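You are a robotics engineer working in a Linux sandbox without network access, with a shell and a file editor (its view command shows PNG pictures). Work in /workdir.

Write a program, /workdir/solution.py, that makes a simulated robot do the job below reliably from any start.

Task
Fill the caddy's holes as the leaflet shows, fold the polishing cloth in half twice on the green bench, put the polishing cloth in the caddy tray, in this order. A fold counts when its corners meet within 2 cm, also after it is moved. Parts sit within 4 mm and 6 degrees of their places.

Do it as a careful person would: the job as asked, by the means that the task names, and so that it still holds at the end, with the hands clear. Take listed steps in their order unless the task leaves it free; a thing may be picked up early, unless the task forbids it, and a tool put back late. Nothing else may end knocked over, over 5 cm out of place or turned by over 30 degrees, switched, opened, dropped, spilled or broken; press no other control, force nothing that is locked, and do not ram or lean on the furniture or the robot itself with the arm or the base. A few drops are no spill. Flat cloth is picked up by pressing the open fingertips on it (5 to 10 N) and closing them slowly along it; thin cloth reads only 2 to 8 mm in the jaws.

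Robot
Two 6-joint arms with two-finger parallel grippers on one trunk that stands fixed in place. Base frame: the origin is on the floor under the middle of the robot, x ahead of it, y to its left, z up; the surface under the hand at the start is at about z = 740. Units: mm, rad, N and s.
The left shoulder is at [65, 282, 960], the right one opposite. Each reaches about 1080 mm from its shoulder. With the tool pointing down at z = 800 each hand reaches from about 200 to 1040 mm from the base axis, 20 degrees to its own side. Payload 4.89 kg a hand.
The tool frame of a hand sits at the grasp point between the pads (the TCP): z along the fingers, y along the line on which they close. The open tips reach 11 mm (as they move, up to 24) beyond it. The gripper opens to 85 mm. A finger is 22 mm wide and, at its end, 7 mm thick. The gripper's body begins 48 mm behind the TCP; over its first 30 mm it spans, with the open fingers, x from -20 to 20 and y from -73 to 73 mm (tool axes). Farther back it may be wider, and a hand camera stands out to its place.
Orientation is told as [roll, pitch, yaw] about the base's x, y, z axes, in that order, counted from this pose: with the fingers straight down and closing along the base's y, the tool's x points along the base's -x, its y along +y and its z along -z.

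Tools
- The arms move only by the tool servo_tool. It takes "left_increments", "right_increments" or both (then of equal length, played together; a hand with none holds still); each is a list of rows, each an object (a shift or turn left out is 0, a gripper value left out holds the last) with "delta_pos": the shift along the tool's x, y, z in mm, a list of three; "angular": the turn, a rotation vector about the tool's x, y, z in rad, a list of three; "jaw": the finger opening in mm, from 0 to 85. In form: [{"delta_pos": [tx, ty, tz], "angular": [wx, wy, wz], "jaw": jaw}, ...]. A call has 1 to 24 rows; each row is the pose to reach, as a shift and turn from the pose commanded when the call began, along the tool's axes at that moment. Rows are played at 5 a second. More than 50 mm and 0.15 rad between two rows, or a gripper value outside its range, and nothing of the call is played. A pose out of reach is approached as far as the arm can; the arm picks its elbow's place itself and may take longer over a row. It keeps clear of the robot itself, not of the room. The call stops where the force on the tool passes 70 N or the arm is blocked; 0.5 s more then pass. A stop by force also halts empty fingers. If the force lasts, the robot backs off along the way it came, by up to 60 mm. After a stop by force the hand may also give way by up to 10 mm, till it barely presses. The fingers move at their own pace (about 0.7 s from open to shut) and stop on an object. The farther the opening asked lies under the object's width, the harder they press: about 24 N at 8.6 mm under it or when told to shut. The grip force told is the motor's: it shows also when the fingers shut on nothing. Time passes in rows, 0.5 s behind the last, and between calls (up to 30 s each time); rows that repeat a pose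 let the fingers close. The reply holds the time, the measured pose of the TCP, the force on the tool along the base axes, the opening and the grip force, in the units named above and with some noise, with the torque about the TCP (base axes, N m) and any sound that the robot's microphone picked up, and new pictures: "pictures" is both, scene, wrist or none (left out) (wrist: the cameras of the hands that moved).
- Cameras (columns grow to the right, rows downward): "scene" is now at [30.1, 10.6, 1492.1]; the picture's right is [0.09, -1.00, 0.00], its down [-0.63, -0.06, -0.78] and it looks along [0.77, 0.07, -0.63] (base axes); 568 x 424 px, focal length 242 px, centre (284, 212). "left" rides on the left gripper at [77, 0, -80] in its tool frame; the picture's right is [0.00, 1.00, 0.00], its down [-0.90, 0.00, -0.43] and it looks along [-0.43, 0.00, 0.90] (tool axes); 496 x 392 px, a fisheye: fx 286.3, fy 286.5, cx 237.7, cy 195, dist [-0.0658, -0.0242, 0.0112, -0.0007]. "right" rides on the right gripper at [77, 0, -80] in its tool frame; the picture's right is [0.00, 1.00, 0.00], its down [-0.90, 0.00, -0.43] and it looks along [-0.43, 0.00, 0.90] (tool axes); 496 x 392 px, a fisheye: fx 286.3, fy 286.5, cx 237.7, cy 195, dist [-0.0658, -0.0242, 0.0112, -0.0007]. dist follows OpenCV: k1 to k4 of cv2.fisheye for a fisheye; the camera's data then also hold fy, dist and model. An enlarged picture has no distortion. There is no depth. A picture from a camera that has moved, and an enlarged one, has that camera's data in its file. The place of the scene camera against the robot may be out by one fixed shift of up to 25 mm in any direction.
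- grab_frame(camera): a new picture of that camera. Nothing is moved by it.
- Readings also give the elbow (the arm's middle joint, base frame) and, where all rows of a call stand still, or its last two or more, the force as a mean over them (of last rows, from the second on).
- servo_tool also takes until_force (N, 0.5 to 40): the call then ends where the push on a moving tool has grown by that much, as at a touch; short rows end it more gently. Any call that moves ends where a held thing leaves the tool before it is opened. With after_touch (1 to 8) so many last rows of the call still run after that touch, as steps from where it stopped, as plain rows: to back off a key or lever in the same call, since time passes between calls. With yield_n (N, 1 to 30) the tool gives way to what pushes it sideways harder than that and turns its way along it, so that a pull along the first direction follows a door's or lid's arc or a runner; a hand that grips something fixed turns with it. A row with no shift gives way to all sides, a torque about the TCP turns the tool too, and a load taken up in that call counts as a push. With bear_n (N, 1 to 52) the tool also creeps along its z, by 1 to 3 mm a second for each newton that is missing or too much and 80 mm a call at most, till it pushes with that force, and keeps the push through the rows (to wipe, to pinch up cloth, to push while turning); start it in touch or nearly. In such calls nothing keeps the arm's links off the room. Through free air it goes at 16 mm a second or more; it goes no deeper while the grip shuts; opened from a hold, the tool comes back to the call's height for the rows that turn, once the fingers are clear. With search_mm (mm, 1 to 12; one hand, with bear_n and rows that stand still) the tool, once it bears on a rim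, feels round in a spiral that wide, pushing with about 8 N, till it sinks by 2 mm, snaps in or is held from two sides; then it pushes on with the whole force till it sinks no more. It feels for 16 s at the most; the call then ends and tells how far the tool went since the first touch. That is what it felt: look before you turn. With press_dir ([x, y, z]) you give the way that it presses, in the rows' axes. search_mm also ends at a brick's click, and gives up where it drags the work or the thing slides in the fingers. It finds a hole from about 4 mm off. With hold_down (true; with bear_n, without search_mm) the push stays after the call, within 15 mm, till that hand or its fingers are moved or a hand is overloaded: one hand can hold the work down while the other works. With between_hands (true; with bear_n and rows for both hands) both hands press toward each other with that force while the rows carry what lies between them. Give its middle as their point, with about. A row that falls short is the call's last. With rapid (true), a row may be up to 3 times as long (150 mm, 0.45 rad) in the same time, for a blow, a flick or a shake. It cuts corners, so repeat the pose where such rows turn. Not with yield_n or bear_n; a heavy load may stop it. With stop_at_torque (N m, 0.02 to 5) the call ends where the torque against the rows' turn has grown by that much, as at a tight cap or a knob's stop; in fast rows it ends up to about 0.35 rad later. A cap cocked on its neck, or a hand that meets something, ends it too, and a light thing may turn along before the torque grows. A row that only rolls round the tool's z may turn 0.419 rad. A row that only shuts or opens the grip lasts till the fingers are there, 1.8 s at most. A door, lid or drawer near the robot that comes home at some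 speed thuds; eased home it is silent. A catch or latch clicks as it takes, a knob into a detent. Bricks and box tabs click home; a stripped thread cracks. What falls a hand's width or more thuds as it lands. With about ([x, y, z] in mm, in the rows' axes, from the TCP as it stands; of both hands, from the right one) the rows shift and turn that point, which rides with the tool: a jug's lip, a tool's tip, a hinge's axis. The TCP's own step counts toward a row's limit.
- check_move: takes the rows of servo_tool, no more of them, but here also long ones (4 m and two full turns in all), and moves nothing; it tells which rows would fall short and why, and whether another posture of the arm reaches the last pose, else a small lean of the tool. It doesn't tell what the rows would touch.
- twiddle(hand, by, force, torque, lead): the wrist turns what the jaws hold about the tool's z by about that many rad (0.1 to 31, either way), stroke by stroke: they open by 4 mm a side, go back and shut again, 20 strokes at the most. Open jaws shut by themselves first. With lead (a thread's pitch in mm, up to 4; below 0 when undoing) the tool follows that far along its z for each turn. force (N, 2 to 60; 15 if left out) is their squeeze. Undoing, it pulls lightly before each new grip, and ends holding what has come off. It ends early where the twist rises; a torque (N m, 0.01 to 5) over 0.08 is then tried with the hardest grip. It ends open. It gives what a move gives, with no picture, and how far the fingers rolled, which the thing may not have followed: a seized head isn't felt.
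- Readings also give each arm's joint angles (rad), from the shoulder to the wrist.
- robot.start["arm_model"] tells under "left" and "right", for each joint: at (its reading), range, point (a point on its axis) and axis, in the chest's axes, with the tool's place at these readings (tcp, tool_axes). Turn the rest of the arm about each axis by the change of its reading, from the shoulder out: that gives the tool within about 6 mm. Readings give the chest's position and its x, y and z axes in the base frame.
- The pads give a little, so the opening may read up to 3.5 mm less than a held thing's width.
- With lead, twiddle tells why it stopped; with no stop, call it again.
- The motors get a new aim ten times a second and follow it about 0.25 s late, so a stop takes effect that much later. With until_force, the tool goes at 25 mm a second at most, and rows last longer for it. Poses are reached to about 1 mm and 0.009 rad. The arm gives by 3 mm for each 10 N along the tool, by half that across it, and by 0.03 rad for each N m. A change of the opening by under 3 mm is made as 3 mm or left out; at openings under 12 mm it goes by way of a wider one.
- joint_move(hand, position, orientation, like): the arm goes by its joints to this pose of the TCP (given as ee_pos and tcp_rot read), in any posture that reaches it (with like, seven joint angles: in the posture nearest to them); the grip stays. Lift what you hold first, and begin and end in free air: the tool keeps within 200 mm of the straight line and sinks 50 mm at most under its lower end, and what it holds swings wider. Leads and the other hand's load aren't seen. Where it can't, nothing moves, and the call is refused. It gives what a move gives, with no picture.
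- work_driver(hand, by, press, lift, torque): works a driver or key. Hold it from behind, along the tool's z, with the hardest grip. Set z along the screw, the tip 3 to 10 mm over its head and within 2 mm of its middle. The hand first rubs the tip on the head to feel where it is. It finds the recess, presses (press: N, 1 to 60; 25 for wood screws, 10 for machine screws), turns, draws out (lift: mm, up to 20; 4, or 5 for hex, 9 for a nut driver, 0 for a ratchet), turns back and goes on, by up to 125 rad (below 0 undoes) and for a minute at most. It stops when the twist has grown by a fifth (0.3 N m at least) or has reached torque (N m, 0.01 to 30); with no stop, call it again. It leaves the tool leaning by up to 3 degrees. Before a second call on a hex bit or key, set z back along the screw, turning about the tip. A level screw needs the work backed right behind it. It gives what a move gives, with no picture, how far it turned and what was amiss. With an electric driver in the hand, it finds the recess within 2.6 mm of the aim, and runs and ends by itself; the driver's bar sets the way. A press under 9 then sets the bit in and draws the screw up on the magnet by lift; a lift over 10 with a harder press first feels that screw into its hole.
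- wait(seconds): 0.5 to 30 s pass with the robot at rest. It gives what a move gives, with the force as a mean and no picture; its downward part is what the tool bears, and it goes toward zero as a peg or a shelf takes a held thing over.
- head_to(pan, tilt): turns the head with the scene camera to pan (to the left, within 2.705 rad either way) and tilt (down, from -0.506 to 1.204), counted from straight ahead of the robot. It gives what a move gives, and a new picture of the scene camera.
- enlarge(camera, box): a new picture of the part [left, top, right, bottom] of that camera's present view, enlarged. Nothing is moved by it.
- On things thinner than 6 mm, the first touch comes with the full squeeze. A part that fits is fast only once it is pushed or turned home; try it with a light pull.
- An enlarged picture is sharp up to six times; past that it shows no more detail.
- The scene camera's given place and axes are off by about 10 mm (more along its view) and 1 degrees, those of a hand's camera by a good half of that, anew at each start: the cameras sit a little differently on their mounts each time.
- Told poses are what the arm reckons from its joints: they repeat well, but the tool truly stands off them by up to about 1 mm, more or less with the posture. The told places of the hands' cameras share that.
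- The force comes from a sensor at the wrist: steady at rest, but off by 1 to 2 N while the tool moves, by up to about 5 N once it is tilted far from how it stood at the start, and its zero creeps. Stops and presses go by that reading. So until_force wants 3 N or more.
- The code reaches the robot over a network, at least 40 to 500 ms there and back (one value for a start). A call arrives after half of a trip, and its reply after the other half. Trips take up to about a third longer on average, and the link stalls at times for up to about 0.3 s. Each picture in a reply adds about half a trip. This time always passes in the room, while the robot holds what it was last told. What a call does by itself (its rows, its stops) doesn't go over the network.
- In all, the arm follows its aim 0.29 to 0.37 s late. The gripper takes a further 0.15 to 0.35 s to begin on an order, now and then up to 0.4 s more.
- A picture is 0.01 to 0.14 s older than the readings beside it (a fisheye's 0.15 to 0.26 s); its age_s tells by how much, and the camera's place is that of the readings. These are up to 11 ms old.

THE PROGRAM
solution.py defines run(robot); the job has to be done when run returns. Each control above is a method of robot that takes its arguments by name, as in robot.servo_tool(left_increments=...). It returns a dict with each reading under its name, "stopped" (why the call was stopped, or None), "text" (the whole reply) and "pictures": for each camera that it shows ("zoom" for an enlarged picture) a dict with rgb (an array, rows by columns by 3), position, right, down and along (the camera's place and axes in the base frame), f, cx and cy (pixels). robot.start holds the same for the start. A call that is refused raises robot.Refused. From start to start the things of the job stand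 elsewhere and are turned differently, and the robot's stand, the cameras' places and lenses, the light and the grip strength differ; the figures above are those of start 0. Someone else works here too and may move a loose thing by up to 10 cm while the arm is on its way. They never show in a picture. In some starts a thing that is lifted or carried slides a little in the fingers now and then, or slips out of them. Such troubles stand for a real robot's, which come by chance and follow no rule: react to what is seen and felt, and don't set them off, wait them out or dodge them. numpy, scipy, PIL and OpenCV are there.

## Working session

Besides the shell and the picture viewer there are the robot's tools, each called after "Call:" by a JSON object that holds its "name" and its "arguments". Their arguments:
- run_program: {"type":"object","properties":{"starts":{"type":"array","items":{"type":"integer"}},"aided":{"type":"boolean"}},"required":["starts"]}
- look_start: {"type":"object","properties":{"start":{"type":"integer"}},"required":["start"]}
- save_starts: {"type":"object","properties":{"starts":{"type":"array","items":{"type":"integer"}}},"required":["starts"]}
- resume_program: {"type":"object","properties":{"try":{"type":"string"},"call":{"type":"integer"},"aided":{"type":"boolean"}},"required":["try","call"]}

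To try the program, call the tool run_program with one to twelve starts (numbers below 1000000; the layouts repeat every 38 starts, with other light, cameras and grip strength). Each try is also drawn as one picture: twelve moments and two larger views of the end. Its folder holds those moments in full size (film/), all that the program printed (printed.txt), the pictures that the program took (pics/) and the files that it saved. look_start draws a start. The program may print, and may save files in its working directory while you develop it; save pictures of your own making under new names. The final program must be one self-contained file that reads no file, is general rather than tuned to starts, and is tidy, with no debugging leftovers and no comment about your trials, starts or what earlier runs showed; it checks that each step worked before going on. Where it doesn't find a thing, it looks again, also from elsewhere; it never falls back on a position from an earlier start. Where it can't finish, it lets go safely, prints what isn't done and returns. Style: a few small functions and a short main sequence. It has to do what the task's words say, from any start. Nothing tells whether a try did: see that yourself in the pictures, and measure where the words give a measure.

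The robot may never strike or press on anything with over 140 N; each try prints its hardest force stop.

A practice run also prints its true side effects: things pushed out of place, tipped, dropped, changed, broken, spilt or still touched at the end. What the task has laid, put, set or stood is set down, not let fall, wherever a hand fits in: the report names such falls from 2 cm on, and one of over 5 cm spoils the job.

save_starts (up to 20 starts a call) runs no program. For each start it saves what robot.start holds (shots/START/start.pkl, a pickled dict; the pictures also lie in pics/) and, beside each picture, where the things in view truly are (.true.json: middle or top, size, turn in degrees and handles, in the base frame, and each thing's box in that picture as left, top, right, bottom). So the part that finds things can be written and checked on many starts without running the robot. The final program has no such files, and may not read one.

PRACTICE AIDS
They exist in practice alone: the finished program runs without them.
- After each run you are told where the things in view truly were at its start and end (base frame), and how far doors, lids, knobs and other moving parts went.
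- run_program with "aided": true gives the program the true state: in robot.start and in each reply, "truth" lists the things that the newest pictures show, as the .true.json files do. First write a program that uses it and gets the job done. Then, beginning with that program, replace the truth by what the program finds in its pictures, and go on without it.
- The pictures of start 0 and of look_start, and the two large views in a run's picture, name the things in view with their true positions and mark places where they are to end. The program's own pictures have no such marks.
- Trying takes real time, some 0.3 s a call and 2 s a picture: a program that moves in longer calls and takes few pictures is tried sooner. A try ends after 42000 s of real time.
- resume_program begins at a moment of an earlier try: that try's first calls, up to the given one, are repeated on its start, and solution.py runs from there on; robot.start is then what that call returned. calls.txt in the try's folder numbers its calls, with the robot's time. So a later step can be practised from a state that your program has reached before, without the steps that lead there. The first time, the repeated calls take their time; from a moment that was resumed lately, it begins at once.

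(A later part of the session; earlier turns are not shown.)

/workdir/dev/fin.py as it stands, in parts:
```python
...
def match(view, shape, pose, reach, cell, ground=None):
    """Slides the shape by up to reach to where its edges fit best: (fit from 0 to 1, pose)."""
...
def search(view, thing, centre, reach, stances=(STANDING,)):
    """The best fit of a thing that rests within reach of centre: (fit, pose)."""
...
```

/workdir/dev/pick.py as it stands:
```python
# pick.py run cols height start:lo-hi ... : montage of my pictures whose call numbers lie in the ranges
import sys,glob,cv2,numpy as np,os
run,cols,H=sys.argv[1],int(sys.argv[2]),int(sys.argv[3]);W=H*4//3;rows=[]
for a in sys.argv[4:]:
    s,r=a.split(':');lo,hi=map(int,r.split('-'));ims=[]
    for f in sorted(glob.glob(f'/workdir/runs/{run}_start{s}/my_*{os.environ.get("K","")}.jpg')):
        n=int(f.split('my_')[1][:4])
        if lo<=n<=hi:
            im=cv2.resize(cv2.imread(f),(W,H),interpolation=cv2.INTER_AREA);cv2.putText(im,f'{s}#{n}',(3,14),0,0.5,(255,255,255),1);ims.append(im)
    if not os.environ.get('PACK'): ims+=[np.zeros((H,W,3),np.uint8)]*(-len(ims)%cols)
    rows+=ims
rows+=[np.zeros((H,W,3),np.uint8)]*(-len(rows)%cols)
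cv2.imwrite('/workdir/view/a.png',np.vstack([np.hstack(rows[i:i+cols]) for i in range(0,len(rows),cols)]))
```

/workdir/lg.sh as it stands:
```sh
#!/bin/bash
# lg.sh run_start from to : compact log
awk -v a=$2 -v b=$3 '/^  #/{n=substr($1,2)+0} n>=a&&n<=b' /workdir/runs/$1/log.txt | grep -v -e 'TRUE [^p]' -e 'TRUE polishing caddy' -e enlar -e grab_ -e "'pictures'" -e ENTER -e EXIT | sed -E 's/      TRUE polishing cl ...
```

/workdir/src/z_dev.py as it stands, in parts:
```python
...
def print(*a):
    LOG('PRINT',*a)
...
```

View /workdir/view/a.png

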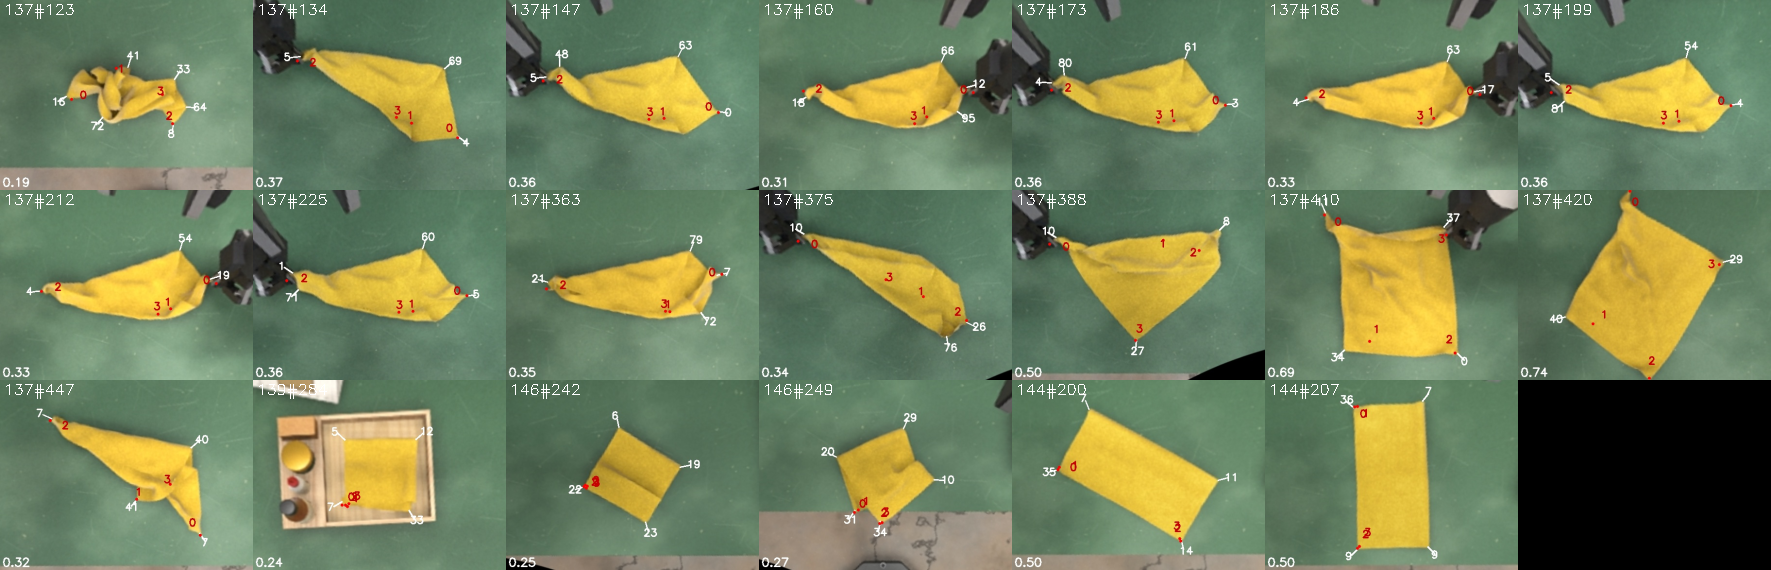

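```bash
cd /workdir && grep -n "plan beeswax" runs/105_start138/log.txt | head -2; awk '/plan beeswax/{c++} c==1' runs/105_start138/log.txt | sed -E 's/servo t=[0-9.]+\/[0-9]+ //' | cut -c1-190 | head -90
```

```text
82:plan beeswax jar True 10.16 left 5.0 [823.2 191.5 740. ] [ 785.3 -208.7  746. ]
202:plan beeswax jar True 10.16 left 5.0 [814.5 191.  740. ] [ 785.5 -209.1  746. ]
plan beeswax jar True 10.16 left 5.0 [823.2 191.5 740. ] [ 785.3 -208.7  746. ]
  #51 L10 [823.1 191.8 894.6] [  0 -20   0] F[0.1 -0.5 0.6] w85.1 g0 R10 [537.9 -518.8 1118.7] [0 0 0] F[0.1 0.2 0.4] w84.8 g0 
  #52 L1 [823.0 192.1 894.5] [  0 -20   0] F[0.2 -0.9 0.3] w85.1 g0 {'pictures': 'wrist'}
  #53 L1 [824.8 192.2 855.0] [  0 -20   0] F[1.0 -1.7 0.5] w80.4 g0 
  #54 L1 [824.8 192.2 855.1] [  0 -20   0] F[1.0 -1.4 0.6] w80.4 g0 {'pictures': 'wrist'}
  #55 L8 [824.7 192.3 790.1] [  0 -20   0] F[1.1 -1.2 -0.1] w80.4 g0 {'until_force': 6}
  #56 L1 [824.8 192.3 790.3] [  0 -20   0] F[1.0 -1.4 0.3] w80.4 g0 {'pictures': 'wrist'}
closer 0.78 [ 1.6 -0.   0. ]
  #57 L1 [826.0 193.2 789.0] [  0 -20   0] F[1.3 -0.8 0.7] w80.4 g0 
  #58 L4 [826.1 193.2 789.8] [  0 -20   0] F[0.7 -1.2 0.4] w55.7 g30 
      TRUE beeswax jar [824.0, 193.0, 767.0] -131.0 0
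  #59 L7 [826.9 192.8 914.4] [  0 -20   0] F[1.2 -1.4 -1.2] w55.7 g30 
      TRUE beeswax jar [824.0, 193.0, 892.0] -131.0 0
  #60 L15 [784.4 -209.0 830.8] [  0 -20 -24] F[0.8 -1.0 -0.7] w55.7 g30 
      TRUE beeswax jar [782.0, -208.0, 808.0] -155.0 0
  #61 L1 [784.3 -209.0 831.0] [  0 -20 -24] F[0.8 -0.5 -0.7] w55.7 g30 {'pictures': 'wrist'}
caddy fit 0.39 [ 776.3 -318.8  740. ] 5.58
  #62 L2 [785.2 -208.6 825.2] [  0 -21 -24] F[1.2 -1.1 -1.6] w55.7 g29 
      TRUE beeswax jar [783.0, -208.0, 803.0] -155.0 0
  #63 L6 [785.3 -208.7 824.8] [  0 -20 -24] F[1.1 -0.6 -1.2] w55.7 g29 
      TRUE beeswax jar [783.0, -208.0, 802.0] -155.0 0
  #64 L17 [784.9 -208.9 817.4] [  0 -20 -24] F[2.1 -0.6 0.7] w55.7 g29 {'until_force': 4} stopped in row 7 (left hand): touch
      TRUE beeswax jar [783.0, -208.0, 795.0] -155.0 0
depth [-0.2 -0.2 21.6]
  #65 L14 [785.1 -208.9 817.4] [  0 -20 -24] F[1.8 -0.2 5.3] w55.7 g30 {'bear_n': 6}
      TRUE beeswax jar [783.0, -208.0, 795.0] -156.0 1
searched [-0.  -0.2 21.6]
  #66 L2 [784.8 -208.8 828.9] [  0 -20 -24] F[0.6 -0.1 -1.2] w55.7 g30 
      TRUE beeswax jar [783.0, -208.0, 806.0] -156.0 1
  #67 L2 [786.7 -207.9 826.0] [  0 -20 -24] F[1.1 -0.6 -1.0] w55.7 g29 
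      TRUE beeswax jar [784.0, -207.0, 803.0] -155.0 1
  #68 L6 [786.7 -207.9 825.0] [  0 -20 -24] F[1.2 -0.1 -1.3] w55.7 g29 
      TRUE beeswax jar [784.0, -207.0, 802.0] -156.0 1
  #69 L17 [786.9 -207.9 817.3] [  0 -20 -24] F[0.6 -0.8 0.7] w55.7 g30 {'until_force': 4} stopped in row 7 (left hand): touch
      TRUE beeswax jar [784.0, -207.0, 795.0] -156.0 1
depth [ 0.3  0.3 21.5]
  #70 L14 [787.2 -208.0 817.2] [  0 -20 -24] F[1.0 -1.7 4.5] w55.7 g29 {'bear_n': 6}
      TRUE beeswax jar [785.0, -207.0, 795.0] -156.0 1
searched [ 0.6  0.2 21.4]
  #71 L2 [786.2 -207.9 829.3] [  0 -20 -24] F[0.7 -0.7 -1.4] w55.7 g30 
      TRUE beeswax jar [784.0, -207.0, 806.0] -156.0 2
  #72 L2 [786.2 -210.1 825.8] [  0 -20 -24] F[0.8 -0.7 -1.0] w55.7 g29 
      TRUE beeswax jar [784.0, -209.0, 803.0] -156.0 2
  #73 L6 [786.5 -209.9 824.8] [  0 -20 -24] F[0.9 -0.3 -1.3] w55.7 g30 
      TRUE beeswax jar [784.0, -209.0, 802.0] -155.0 1
  #74 L17 [786.7 -209.9 817.1] [ -1 -20 -24] F[0.6 -0.9 0.8] w55.7 g30 {'until_force': 4} stopped in row 7 (left hand): touch
      TRUE beeswax jar [784.0, -209.0, 794.0] -155.0 2
depth [ 0.6 -0.2 21.3]
  #75 L14 [786.5 -209.9 817.0] [  0 -20 -24] F[0.9 -0.7 4.7] w55.7 g30 {'bear_n': 6}
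searched [ 0.4 -0.2 21.2]
  #76 L2 [786.3 -209.5 828.7] [  0 -20 -24] F[1.1 -0.8 -1.2] w55.7 g30 
      TRUE beeswax jar [784.0, -209.0, 806.0] -155.0 2
  #77 L2 [787.6 -209.6 826.5] [  0 -20 -24] F[0.6 -0.8 -1.3] w55.7 g30 
      TRUE beeswax jar [785.0, -209.0, 804.0] -155.0 2
  #78 L6 [787.7 -209.7 824.1] [  0 -20 -24] F[1.1 -0.3 -0.8] w55.7 g29 
      TRUE beeswax jar [785.0, -209.0, 801.0] -155.0 2
  #79 L17 [787.7 -209.6 817.1] [  0 -20 -24] F[0.4 -0.8 0.4] w55.7 g29 {'until_force': 4} stopped in row 7 (left hand): touch
      TRUE beeswax jar [785.0, -208.0, 794.0] -155.0 3
depth [ 0.1 -0.3 21.3]
  #80 L14 [788.1 -209.5 816.8] [  0 -20 -24] F[0.8 -0.7 4.5] w55.7 g30 {'bear_n': 6}
searched [ 0.5 -0.2 21. ]
  #81 L2 [787.1 -209.4 827.6] [  0 -20 -24] F[0.2 -0.6 -1.9] w55.7 g30 
      TRUE beeswax jar [784.0, -208.0, 805.0] -155.0 3
  #82 L2 [786.6 -209.6 826.2] [  0 -20 -24] F[1.3 -0.9 -1.5] w55.7 g30 
      TRUE beeswax jar [784.0, -209.0, 804.0] -155.0 3
  #83 L6 [785.7 -208.4 825.0] [  0 -20 -24] F[0.6 -0.9 -1.6] w55.7 g29 
      TRUE beeswax jar [783.0, -207.0, 802.0] -155.0 3
  #84 L17 [786.3 -209.4 816.9] [  0 -20 -24] F[1.5 -0.5 0.6] w55.7 g30 {'until_force': 4} stopped in row 7 (left hand): touch
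      TRUE beeswax jar [783.0, -208.0, 794.0] -155.0 3
depth [ 0.2 -0.2 21.1]
  #85 L14 [786.6 -209.3 816.7] [  0 -20 -24] F[1.3 -0.2 4.9] w55.7 g30 {'bear_n': 6}
searched [ 0.5 -0.1 20.9]
  #86 L2 [785.9 -209.0 828.6] [  0 -20 -24] F[0.1 -0.9 -1.8] w55.7 g30 
      TRUE beeswax jar [783.0, -208.0, 806.0] -155.0 3
  #87 L2 [787.8 -208.4 826.3] [  0 -20 -24] F[0.4 -0.9 -1.8] w55.7 g30 
      TRUE beeswax jar [785.0, -207.0, 804.0] -155.0 3
  #88 L6 [786.5 -208.3 824.6] [  0 -20 -24] F[0.8 -0.9 -1.2] w55.7 g30 
      TRUE beeswax jar [784.0, -207.0, 802.0] -155.0 3
  #89 L17 [787.4 -208.4 817.1] [  0 -20 -24] F[0.8 -1.5 -0.2] w55.7 g30 {'until_force': 4} stopped in row 7 (left hand): touch
      TRUE beeswax jar [784.0, -207.0, 794.0] -155.0 4
depth [ 0.1 -0.1 21.3]
  #90 L14 [787.5 -208.7 816.9] [  0 -20 -24] F[0.3 -1.3 5.4] w55.7 g29 {'bear_n': 6}
      TRUE beeswax jar [784.0, -208.0, 794.0] -155.0 4
searched [ 0.2 -0.4 21.1]
  #91 L2 [787.2 -208.6 827.4] [  0 -20 -24] F[0.4 -0.4 -1.5] w55.2 g30 
      TRUE beeswax jar [784.0, -208.0, 805.0] -155.0 4
  #92 L2 [787.2 -210.0 826.4] [  0 -20 -24] F[0.1 -0.6 -0.7] w55.2 g30 
      TRUE beeswax jar [784.0, -209.0, 804.0] -155.0 4
  #93 L6 [786.3 -209.8 824.9] [  0 -20 -24] F[0.4 -0.7 -0.5] w55.2 g29 
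      TRUE beeswax jar [783.0, -209.0, 802.0] -155.0 4
```

```bash
cd /workdir && cat > dev/seat.py <<'EOF'
# seat.py RUN..: error of the hole's place by the survey and by the close fit, and the number of tries
import sys,glob,re,ast,numpy as np
H={'shellac':-79,'oil':-31,'beeswax':24,'cork':83}
def hole(c,a,n): a=np.radians(a);return np.array(c[:2])+np.array([[np.cos(a),-np.sin(a)],[np.sin(a),np.cos(a)]])@(H[n],108.5)
rows=[]
for run in sys.argv[1:]:
  for f in sorted(glob.glob(f'/workdir/runs/{run}_start*/log.txt'),key=lambda f:int(f.split('start')[1].split('/')[0])):
    for l in open(f):
        if m:=re.match(r'      TRUE polishing caddy (\[.*\]) (\S+)',l): C=ast.literal_eval(m[1]),float(m[2])
        if l.startswith('plan'): w=l.split();name=w[1];hand=w[5];lean=float(w[6])*4;tg=np.array(re.findall(r'\[([^\]]*)\]',l)[1].split(),float)[:2]
        if m:=re.match(r'caddy fit (\S+) \[([^\]]*)\] (\S+)',l):
            t=hole(*C,name);rows.append([f.split('/')[3],name,hand,lean,float(m[1]),tg-t,hole(np.array(m[2].split(),float),float(m[3]),name)-t,0])
        if l.startswith('depth') and rows: rows[-1][-1]+=1
for r in rows:
    if r[-1]>2 or r[4]<0.45: print(*r[:5],r[5].round(1),r[6].round(1),r[7])
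F=np.array([r[4] for r in rows]);S=np.array([np.hypot(*r[5]) for r in rows]);K=np.array([np.hypot(*r[6]) for r in rows]);N=np.array([r[-1] for r in rows])
for lo,hi in ((0,.2),(.2,.3),(.3,.45),(.45,.55),(.55,1)):
    k=(F>=lo)&(F<hi)
    if k.any(): print(lo,hi,k.sum(),'survey',np.percentile(S[k],[50,90,100]).round(1),'close',np.percentile(K[k],[50,90,100]).round(1),'tries',np.bincount(N[k]))
EOF
python3 dev/seat.py 082 091 100 105
```

```text
082_start1 cork right 0.0 0.25 [ 0.4 -1.7] [-0.3 -0.4] 1
082_start4 shellac right 0.0 0.4 [0.4 0.4] [0.4 0.7] 1
082_start4 beeswax right 0.0 0.43 [1.6 1.1] [0.9 0.3] 1
082_start4 cork right 0.0 0.35 [2.5 0.9] [ 2.9 -0.4] 1
082_start8 cork right 0.0 0.34 [-1.1 -1.2] [-0.2 -0.6] 1
082_start20 cork left 0.0 0.33 [-1.1 -1.2] [ 0.7 -0.4] 1
082_start21 beeswax right 0.0 0.62 [-3.3 -1.9] [-0.2  0.9] 3
082_start22 beeswax right 10.0 0.39 [0.6 0.5] [-0.1  0.5] 1
082_start22 cork right 0.0 0.31 [0.2 0.5] [ 0.7 -0.9] 1
082_start24 shellac right 0.0 0.44 [-0.9  1.5] [-0.6  0.8] 1
082_start24 beeswax left 20.0 0.32 [-0.4  1. ] [0.4 1.9] 3
082_start24 beeswax right 0.0 0.39 [-1.1  0.8] [-0.8  0.1] 1
082_start24 cork right 0.0 0.41 [-1.   0.7] [-1.2  0.3] 1
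082_start25 shellac left 4.0 0.43 [-0.   0.3] [ 0.3 -0.8] 1
082_start25 beeswax right 20.0 0.32 [0.  0.2] [-0.6 -0.2] 1
082_start25 cork right 4.0 0.33 [-0.1  0.4] [-1.1  0.2] 1
082_start27 beeswax left 20.0 0.42 [-1.7 -0. ] [-0.2  1.5] 3
082_start27 beeswax left 20.0 0.43 [-0.6 -0.3] [0.6 1.3] 3
082_start27 beeswax left 10.0 0.43 [-1.2 -0.2] [-0.4  1.1] 1
082_start27 cork right 0.0 0.36 [-1.7 -0.1] [-2.2  0.5] 1
091_start20 cork left 0.0 0.33 [ 0.2 -1.1] [-0.4 -1.4] 2
091_start21 cork right 0.0 0.34 [-1.2  0.7] [-0.7 -1.2] 1
091_start31 cork right 20.0 0.44 [-1.3  0.5] [-1.   1.2] 1
091_start44 cork right 0.0 0.31 [-2.  -0.6] [-1.  -0.3] 1
091_start51 cork left 0.0 0.44 [ 0.2 -0.1] [-1.6  0.1] 1
091_start66 cork left 10.0 0.44 [-1.8  2. ] [-1.9  0.9] 1
091_start71 beeswax right 0.0 0.32 [0.7 0. ] [1.2 0.7] 1
091_start71 cork right 0.0 0.35 [ 0.9 -0.3] [ 1.  -0.6] 1
100_start78 beeswax left 20.0 0.4 [-0.3  0.4] [-1.5  0. ] 1
100_start79 cork right 20.0 0.38 [0.7 1.1] [-0.9  1.2] 1
100_start80 beeswax right 0.0 0.42 [2.2 0.4] [2.4 1.1] 1
100_start80 cork right 0.0 0.32 [1.2 1. ] [3.  0.5] 1
100_start81 cork right 0.0 0.34 [-0.4  2.2] [ 0.1 -0.9] 1
100_start83 beeswax right 0.0 0.36 [-11.7  10.3] [-0.7  2.6] 8
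100_start83 cork right 0.0 0.34 [-0.7 -0.3] [0.1 1.3] 1
100_start84 beeswax right 0.0 0.43 [ 0.8 -1.6] [ 0.7 -1.7] 1
100_start84 cork right 0.0 0.34 [ 0.7 -1.4] [ 1.1 -3.1] 1
100_start85 cork right 0.0 0.37 [0.6 0.5] [-0.  -0.3] 1
100_start87 oil right 0.0 0.42 [-1.2 -1.1] [-1.1 -1.5] 1
105_start138 shellac right 0.0 0.44 [-3.6  1.3] [-2.8  1.2] 1
105_start138 oil right 0.0 0.4 [-3.1  0.9] [-3.2  1.4] 1
105_start138 beeswax left 20.0 0.39 [-3.2  0.9] [1.1 1.1] 8
105_start138 beeswax left 20.0 0.42 [-3.   0.5] [0.7 1.2] 8
105_start138 beeswax left 20.0 0.42 [-3.2  0.7] [0.2 1.2] 8
105_start138 beeswax left 20.0 0.41 [-3.4  1.2] [0.5 1.3] 5
105_start138 cork right 0.0 0.31 [-3.6  0. ] [-2.3 -0.4] 1
105_start139 beeswax right 0.0 0.35 [-0.6  0.1] [-0.5 -0.6] 1
105_start139 cork right 4.0 0.34 [-0.6  0.7] [-1.   0.2] 1
105_start141 beeswax left 20.0 0.38 [ 0.4 -0.7] [0.7 0.1] 1
105_start141 cork right 0.0 0.34 [ 0.2 -1.3] [ 1.7 -0.8] 1
105_start142 cork left 20.0 0.4 [-1.3  0.7] [-1.7  1. ] 1
105_start143 shellac right 0.0 0.34 [-2.3  1.1] [-1.6  1.2] 1
105_start143 oil right 0.0 0.43 [-1.9  1. ] [-1.9  1.1] 1
105_start143 beeswax left 10.0 0.42 [-1.6  0.8] [-0.5  1.7] 1
105_start143 cork right 0.0 0.41 [-1.7  0.8] [-0.2  0.6] 1
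105_start144 beeswax right 0.0 0.36 [0.7 0.3] [ 1.7 -0.9] 1
105_start144 cork right 0.0 0.35 [ 0.9 -0.9] [ 1.8 -2.1] 1
105_start147 shellac right 20.0 0.44 [-0.4  0.8] [-0.2  0. ] 1
105_start147 beeswax left 10.0 0.42 [ 0.  -1.2] [ 0.2 -0. ] 1
105_start147 cork right 0.0 0.39 [ 0.6 -0.3] [ 2.4 -1.1] 1
105_start148 cork right 0.0 0.36 [-0.2  0.3] [-0.4 -1. ] 1
0.2 0.3 1 survey [1.8 1.8 1.8] close [0.5 0.5 0.5] tries [0 1]
0.3 0.45 59 survey [ 1.4  3.3 15.6] close [1.4 2.7 3.5] tries [ 0 50  1  3  0  1  0  0  4]
0.45 0.55 44 survey [1.  2.1 2.7] close [1.  1.7 2.1] tries [ 0 44]
0.55 1 63 survey [1.3 2.1 3.8] close [1.1 2.  2.5] tries [ 0 61  1  1]
```

```bash
cd /workdir && cat > dev/inhand.py <<'EOF'
# error of the grasp along the tool's x, and the last sight's correction
import sys,glob,re,ast,numpy as np,collections
R=collections.defaultdict(list)
for run in sys.argv[1:]:
  for f in sorted(glob.glob(f'/workdir/runs/{run}_start*/log.txt')):
    T={};cl=None
    for l in open(f):
        if m:=re.match(r'      TRUE (\S+) \S+ (\[[^\[\]]*\]) ',l): T[m[1]]=np.array(ast.literal_eval(m[2]))
        if l.startswith('plan'): w=l.split();name=w[1];hand=w[5];lean=float(w[6])*4;cl=None
        if m:=re.match(r'closer (\S+) \[([^\]]*)\]',l): cl=np.array(m[2].split(),float)
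        if cl is not None and (m:=re.search(r' [LR]4 \[([^\]]*)\] \[([^\]]*)\]',l)):
            p=np.array(m[1].split(),float);a=np.array(m[2].split(),float);x=np.array([np.cos(np.radians(a[2])),np.sin(np.radians(a[2]))])
            R[name,round(a[1]/10)*10].append(((p-T[name])[:2]@x,cl[:2]@x));cl=None
for k in sorted(R):
    A=np.array(R[k]);print(k,len(A),'err %.1f sd %.1f   before last sight %.1f sd %.1f'%(A[:,0].mean(),A[:,0].std(),(A[:,0]-A[:,1]).mean(),(A[:,0]-A[:,1]).std()))
EOF
python3 dev/inhand.py 082 091 100 105; ./lg.sh 105_start146 228 250; ./lg.sh 105_start144 222 232
```

```text
('beeswax', -20) 16 err 7.5 sd 21.4   before last sight 7.0 sd 23.1
('beeswax', -10) 6 err 1.3 sd 0.6   before last sight 1.0 sd 0.6
('beeswax', 0) 47 err 0.4 sd 1.1   before last sight 0.1 sd 2.4
('beeswax', 60) 1 err 10.4 sd 0.0   before last sight 9.7 sd 0.0
('cork', -30) 1 err 3.5 sd 0.0   before last sight 0.3 sd 0.0
('cork', -20) 5 err 0.8 sd 1.3   before last sight -0.6 sd 1.3
('cork', -10) 2 err -2.7 sd 2.1   before last sight -1.7 sd 0.6
('cork', 0) 54 err -2.3 sd 7.8   before last sight -2.5 sd 10.0
('cork', 20) 1 err -0.1 sd 0.0   before last sight -0.2 sd 0.0
('oil', -30) 1 err -4.3 sd 0.0   before last sight -4.6 sd 0.0
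('oil', 0) 43 err 0.3 sd 0.9   before last sight 0.2 sd 0.8
('oil', 20) 3 err -0.2 sd 0.5   before last sight -0.1 sd 0.6
('oil', 60) 2 err 9.4 sd 0.3   before last sight 9.7 sd 0.4
('shellac', -10) 1 err 0.4 sd 0.0   before last sight 0.8 sd 0.0
('shellac', 0) 34 err -1.1 sd 0.8   before last sight -0.8 sd 0.8
  #228 L3 [502 156 752] [ 69  -3 -97] w1.9 R3 [500 32 747] [-81  -1  97] w1.9 
  #229 L19 [552 129 1090] [  0  -7 -90] w1.9 R19 [552 10 1090] [ 0 -7 90] w1.9 
   T 554,145,788 | 542,134,791 | 553,137,1087 | 553,132,1084
  #230 L24 [691 81 978] [   0   -7 -120] w1.9 R24 [630 -24 978] [ 0 -7 60] w1.9 
   T 627,137,741 | 624,127,757 | 695,88,975 | 693,83,972
  #231 L10 [766 37 918] [   0   -7 -120] w1.9 R10 [706 -68 918] [ 0 -7 60] w1.9 
   T 672,109,741 | 670,99,757 | 771,45,915 | 768,39,912
   T 672,109,741 | 670,99,757 | 771,44,915 | 769,39,912
CLOSE [670 108] (673,108) d2 off[ 1. 10.]
CLOSE [595 -20] (599,-17) d21 off[136. 145.]
FREE [ 2.2 75  2. ] [  1.4 -69   2. ]
NEAT 145 1.61 21
  #233 L10 [698 80 816] [  35   -6 -125] w1.9 R10 [636 -24 817] [-34  -6  64] w1.9 
   T 672,109,741 | 670,100,757 | 705,86,813 | 703,81,812
CLOSE [673 109] (674,109) d0 off[2. 9.]
CLOSE [598 -18] (600,-18) d1 off[137. 143.]
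FREE [ 0.8 73  2. ] [  1.4 -73   2. ]
NEAT 146 0.0 1.28
  #235 L7 [667 100 771] [  52   -4 -125] w1.9 R7 [604 -9.5 771] [-52  -4  65] w1.9 
   T 672,109,741 | 669,103,749 | 675,106,768 | 673,100,768
  #236 L2 [668 99 771] [  52   -4 -125] w12 R2 [604 -9.6 771] [-52  -4  65] w12 
   T 672,109,741 | 669,105,745 | 672,105,768 | 669,100,767
  #237 L4 [672 97 778] [  52   -4 -125] w30 R4 [609 -12 778] [-52  -4  65] w30 
   T 672,109,742 | 671,105,743 | 672,106,768 | 669,100,768
  #238 L9 [691 134 879] [  52   -4 -125] w30 R9 [587 -46 879] [-52  -4  65] w30 
   T 672,109,741 | 670,105,743 | 669,112,746 | 666,107,746
FOLDED 148 -2,73,1 | -1,68,3 | -6,74,6 | -6,68,6
  #239 L23 [719 219 1200] a0 w85 R23 [719 -219 1200] a0 w85 
  #241 L8 [696 9.5 1171] [  0   3 -23] w85 R8 [541 -520 1119] a0 w85 
SHEET 0.25 (792,40) d6 (710,-86) d19 (670,112) d22 (597,-15) d23
OBLONG 0.52 0.49 0.25 0.96 155 145
  #243 L13 [692 14 784] a-34 w60 R13 [539 -520 1119] a0 w60 
  #244 L9 [693 13 771] a-34 F[-0.3 0.6 3.5] w60 {'until_force': 4} stopped in row 8 (left hand): touch
   T 672,109,741 | 670,105,743 | 668,111,745 | 664,106,746
  #245 L8 [692 13 771] a-34 F[-0.1 0.5 4.5] w60 {'bear_n': 5}
  #246 L14 [599 -8.7 761] a34 F[1.1 0.6 4.3] w60 {'bear_n': 5}
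   T 526,60,741 | 530,51,755 | 502,8,731 | 504,2,733
  #247 L4 [600 -8.0 869] a34 w60 
   T 525,60,741 | 530,52,754 | 502,8,730 | 504,3,733
  #248 L9 [632 -23 1171] [  0   8 -27] w60 R9 [540 -520 1119] a0 w60 
SHEET 0.27 (593,-104) d10 (529,59) d31 (640,97) d20 (507,7) d34 (698,-40) d29
OBLONG 0.59 0.55 0.27 0.82 174 163
PRINT Trying again: the cloth does not lie neatly folded
  #250 L2 [632 -23 1171] [  0   8 -27] w12 R2 [540 -520 1119] a0 w12 
  #222 R18 [563 77 779] [-81  -1  97] w69 
   T 852,207,741 | 853,201,742 | 561,213,753 | 565,209,750
  #223 L21 [550 204 751] [ 69  -2 -97] w2.0 R21 [549 74 747] [-80  -2  97] w2.0 
   T 852,207,741 | 853,201,742 | 558,212,749 | 563,208,747
  #224 L3 [550 204 751] [ 69  -2 -97] w2.0 R3 [549 74 747] [-80  -1  97] w2.0 
   T 852,207,741 | 853,201,742 | 558,213,749 | 563,208,747
  #225 L19 [604 175 1090] [  0  -7 -90] w2.0 R19 [603 52 1091] [ 0 -7 90] w2.0 
   T 592,171,787 | 597,167,789 | 604,185,1081 | 604,180,1078
  #226 L24 [742 126 979] [   0   -7 -120] w2.0 R24 [678 18 979] [ 0 -7 60] w2.0 
   T 683,175,751 | 680,170,747 | 747,133,971 | 744,130,968
  #227 L10 [819 83 919] [   0   -7 -120] w2.0 R10 [755 -25 919] [ 0 -7 60] w2.0 
   T 723,147,750 | 721,142,747 | 823,90,911 | 821,87,908
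   T 723,147,750 | 721,142,747 | 823,90,911 | 821,87,907
CLOSE [720 152] (719,145) d35 off[4. 4.]
CLOSE [645  24] (647,36) d12 off[129. 135.]
FREE [ 3.1 67  2. ] [ -5.  -63   2. ]
NEAT 131 34 11
  #229 L10 [748 123 816] [  35   -6 -127] w2.0 R10 [678 17 816] [-34  -6  61] w2.0 
   T 724,147,750 | 721,142,747 | 757,127,810 | 757,123,806
CLOSE [724 152] (724,142) d48 off[3. 5.]
CLOSE [642  28]
PRINT Trying again: a corner of the cloth is not where it should be
  #231 L13 [602 174 1090] [  0  -7 -90] w2.0 R13 [602 52 1091] [ 0 -7 90] w2.0 
   T 593,170,788 | 598,167,790 | 603,183,1082 | 602,178,1078
  #232 L24 [863 164 814] [  0  -7 -90] w2.0 R24 [861 42 814] [-6 -9 91] w2.0 
   T 613,174,753 | 612,176,747 | 864,173,805 | 863,168,802
```

```bash
cd /workdir && PACK=1 K='[sc]' python3 dev/pick.py 105 7 190 144:205-231 146:208-250 140:95-420
```

```text
(no output)
```

View /workdir/view/a.png

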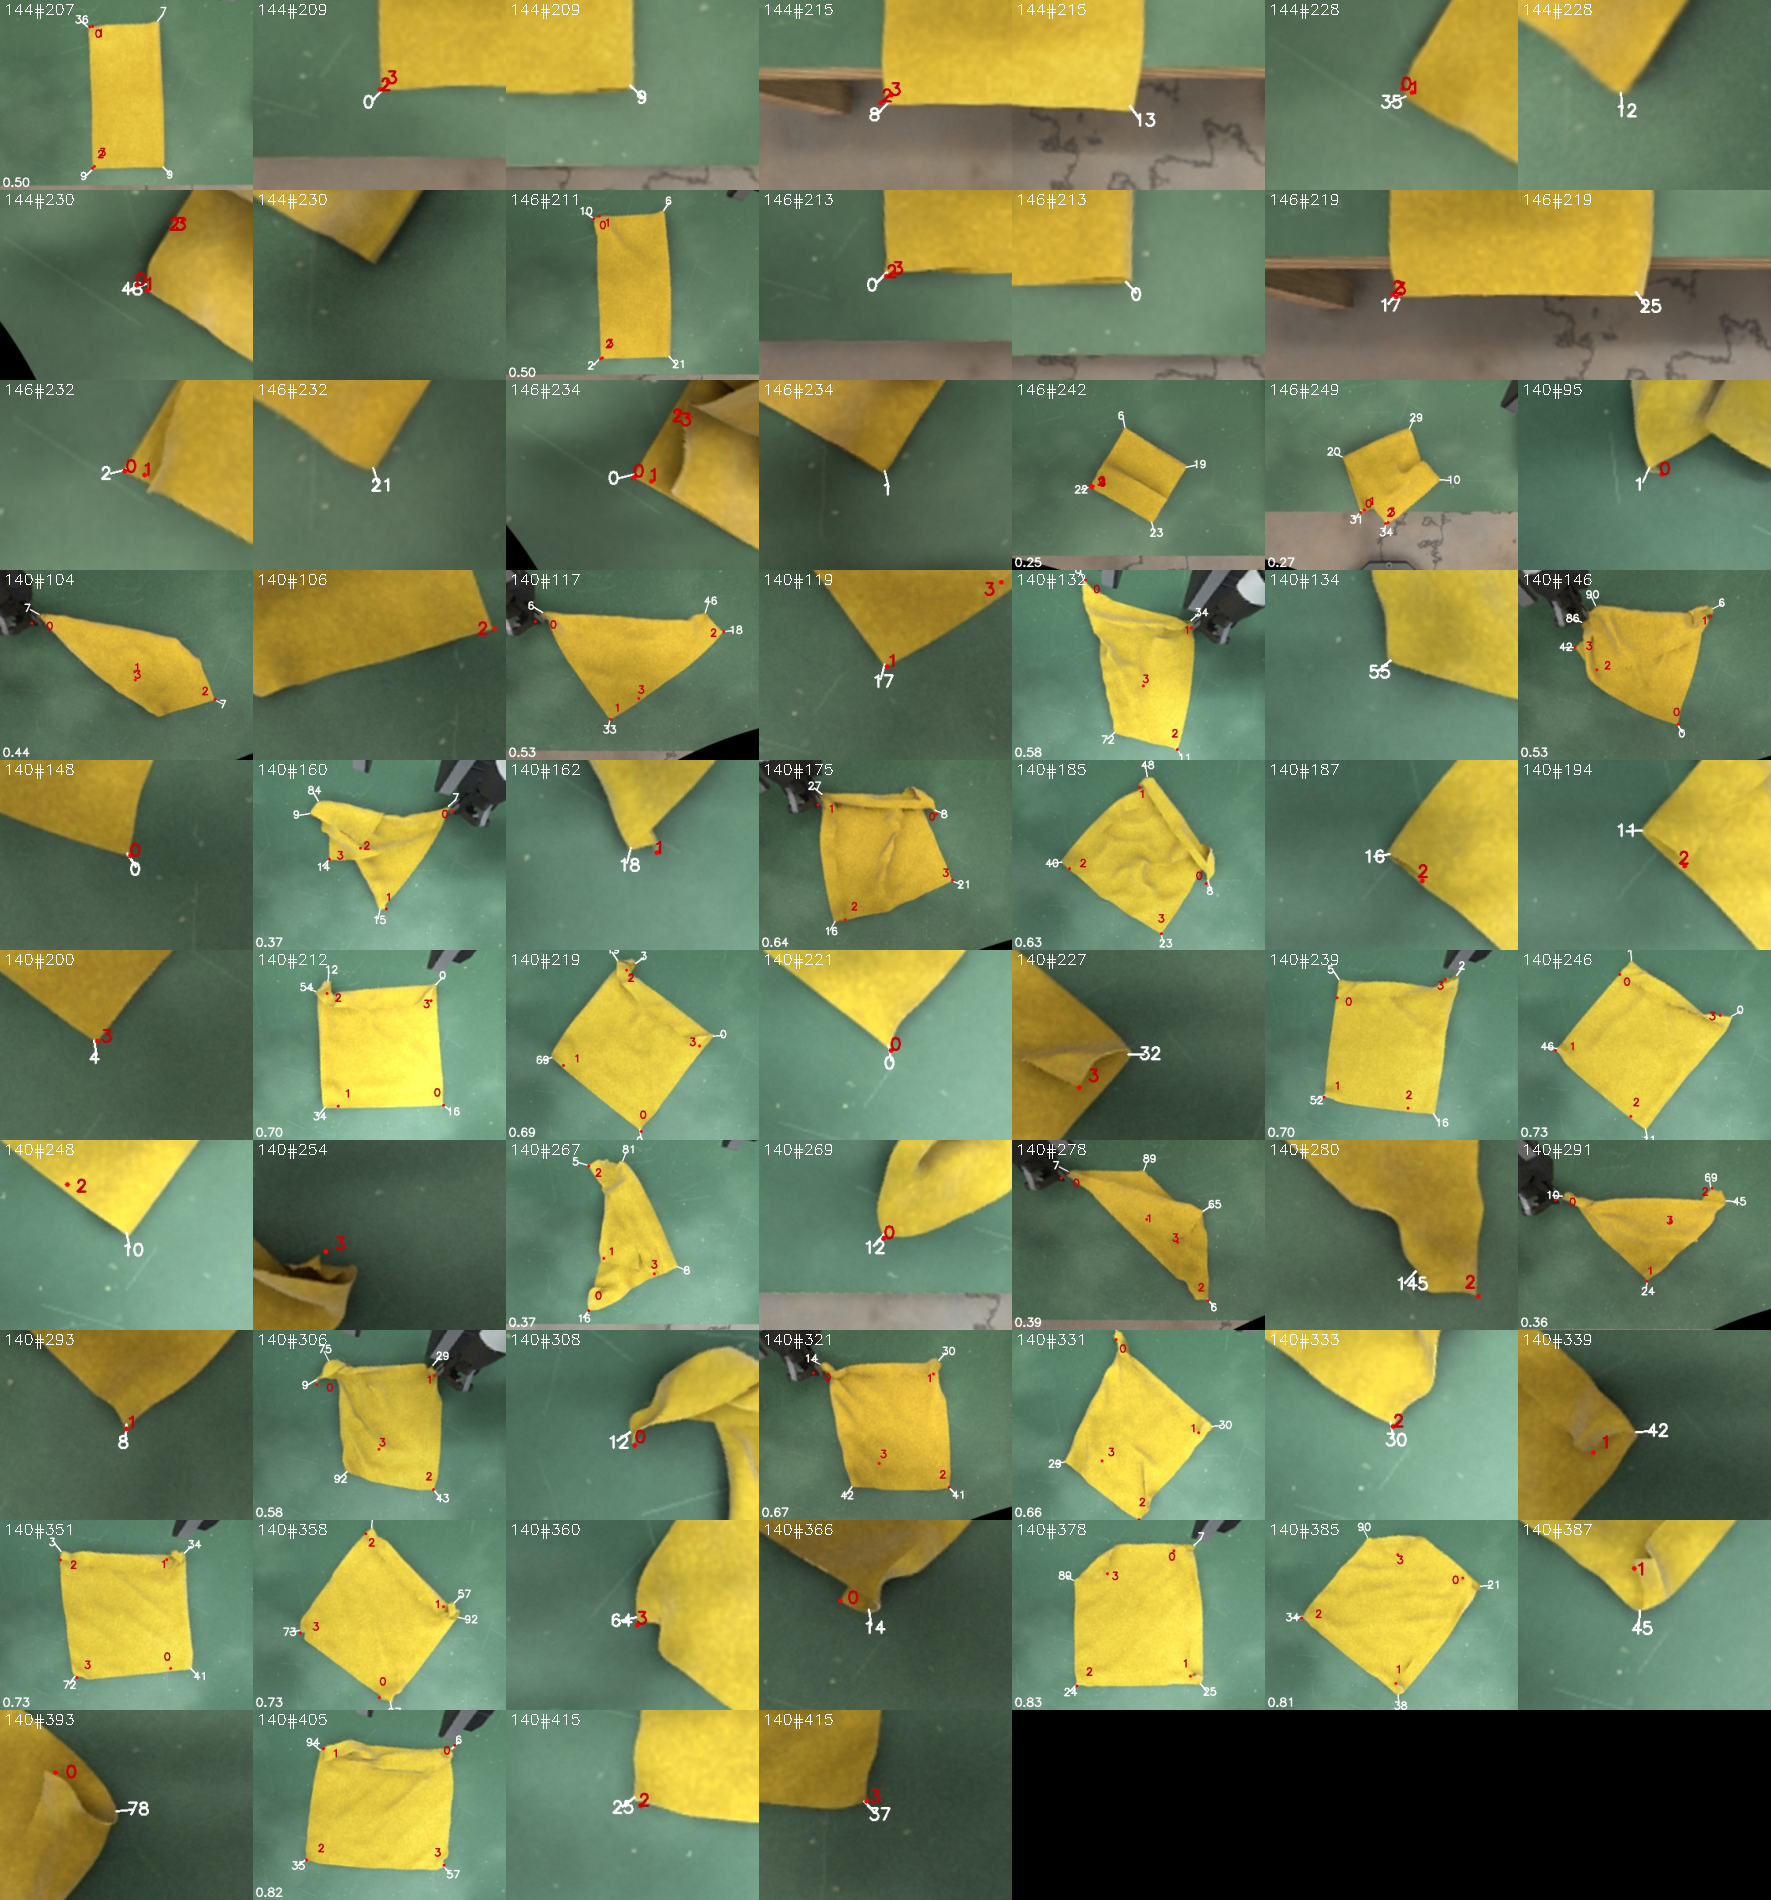

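```bash
cd /workdir; ls; ls src dev old; wc -l src/*.py; cat build.sh
```

```text
__pycache__
build.sh
dev
last.sh
lg.sh
old
pics
runs
shots
solution.py
src
start0
view
zl.sh
zs.sh
dev:
__pycache__
bias.py
blk.py
c2.py
cal.py
cfit.py
cl.py
common.py
corn.py
crumple.py
curl.py
diag.py
ears.py
ed.py
f1.py
f2.py
fin.py
final.py
fix007.pkl
folds.py
gaps.py
grip.py
inhand.py
inserts.py
land.py
layers.py
layouts.py
meas.py
meas2.py
montage.py
my.py
obl.py
offs.py
over.py
par.py
peer.py
pick.py
pinches.py
plans.py
prof.py
rel.py
rep.py
scoops.py
seat.py
shear.py
show.py
sites.py
slips.py
stack.py
story.py
stubs.py
t1.py
t_search.py
tray.py
tray2.py
trayseg.py

old:
b_models_v1.py
c_view_v1.py
e_rig_070.py
e_rig_v12.py
f_parts_v1.py
f_parts_v2.py
f_parts_v3.py
final_1.py
g_cloth_067.py
g_cloth_070.py
g_cloth_074.py
g_cloth_077.py
g_cloth_079.py
g_cloth_082.py
g_cloth_v1.py
g_cloth_v10.py
g_cloth_v11.py
g_cloth_v12.py
g_cloth_v13.py
g_cloth_v2.py
g_cloth_v3.py
g_cloth_v4.py
g_cloth_v5.py
g_cloth_v6.py
g_cloth_v7.py
g_cloth_v8.py
g_cloth_v9.py
src1
x_flip.py

src:
a_head.py
b_models.py
c_view.py
d_calib.py
e1.py
e2.py
e_rig.py
exp_base.py
f_parts.py
g_cloth.py
x1.py
x10.py
x11.py
x2.py
x3.py
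x4.py
x5.py
x6.py
x7.py
x8.py
x9.py
x_base.py
y_main.py
z_dev.py
z_light.py
   71 src/a_head.py
   60 src/b_models.py
  142 src/c_view.py
   66 src/d_calib.py
   20 src/e1.py
   22 src/e2.py
  185 src/e_rig.py
   70 src/exp_base.py
  321 src/f_parts.py
  654 src/g_cloth.py
   17 src/x1.py
   20 src/x10.py
   10 src/x11.py
   14 src/x2.py
    8 src/x3.py
    9 src/x4.py
   13 src/x5.py
   15 src/x6.py
    6 src/x7.py
   18 src/x8.py
   12 src/x9.py
   35 src/x_base.py
   25 src/y_main.py
  101 src/z_dev.py
    2 src/z_light.py
 1916 total
#!/bin/bash
# build.sh main.py -> development build
cd /workdir; cat src/a_head.py src/b_models.py src/c_view.py src/e_rig.py src/d_calib.py src/f_parts.py "$@" src/z_dev.py > solution.py; python3 -m py_compile solution.py; date
```

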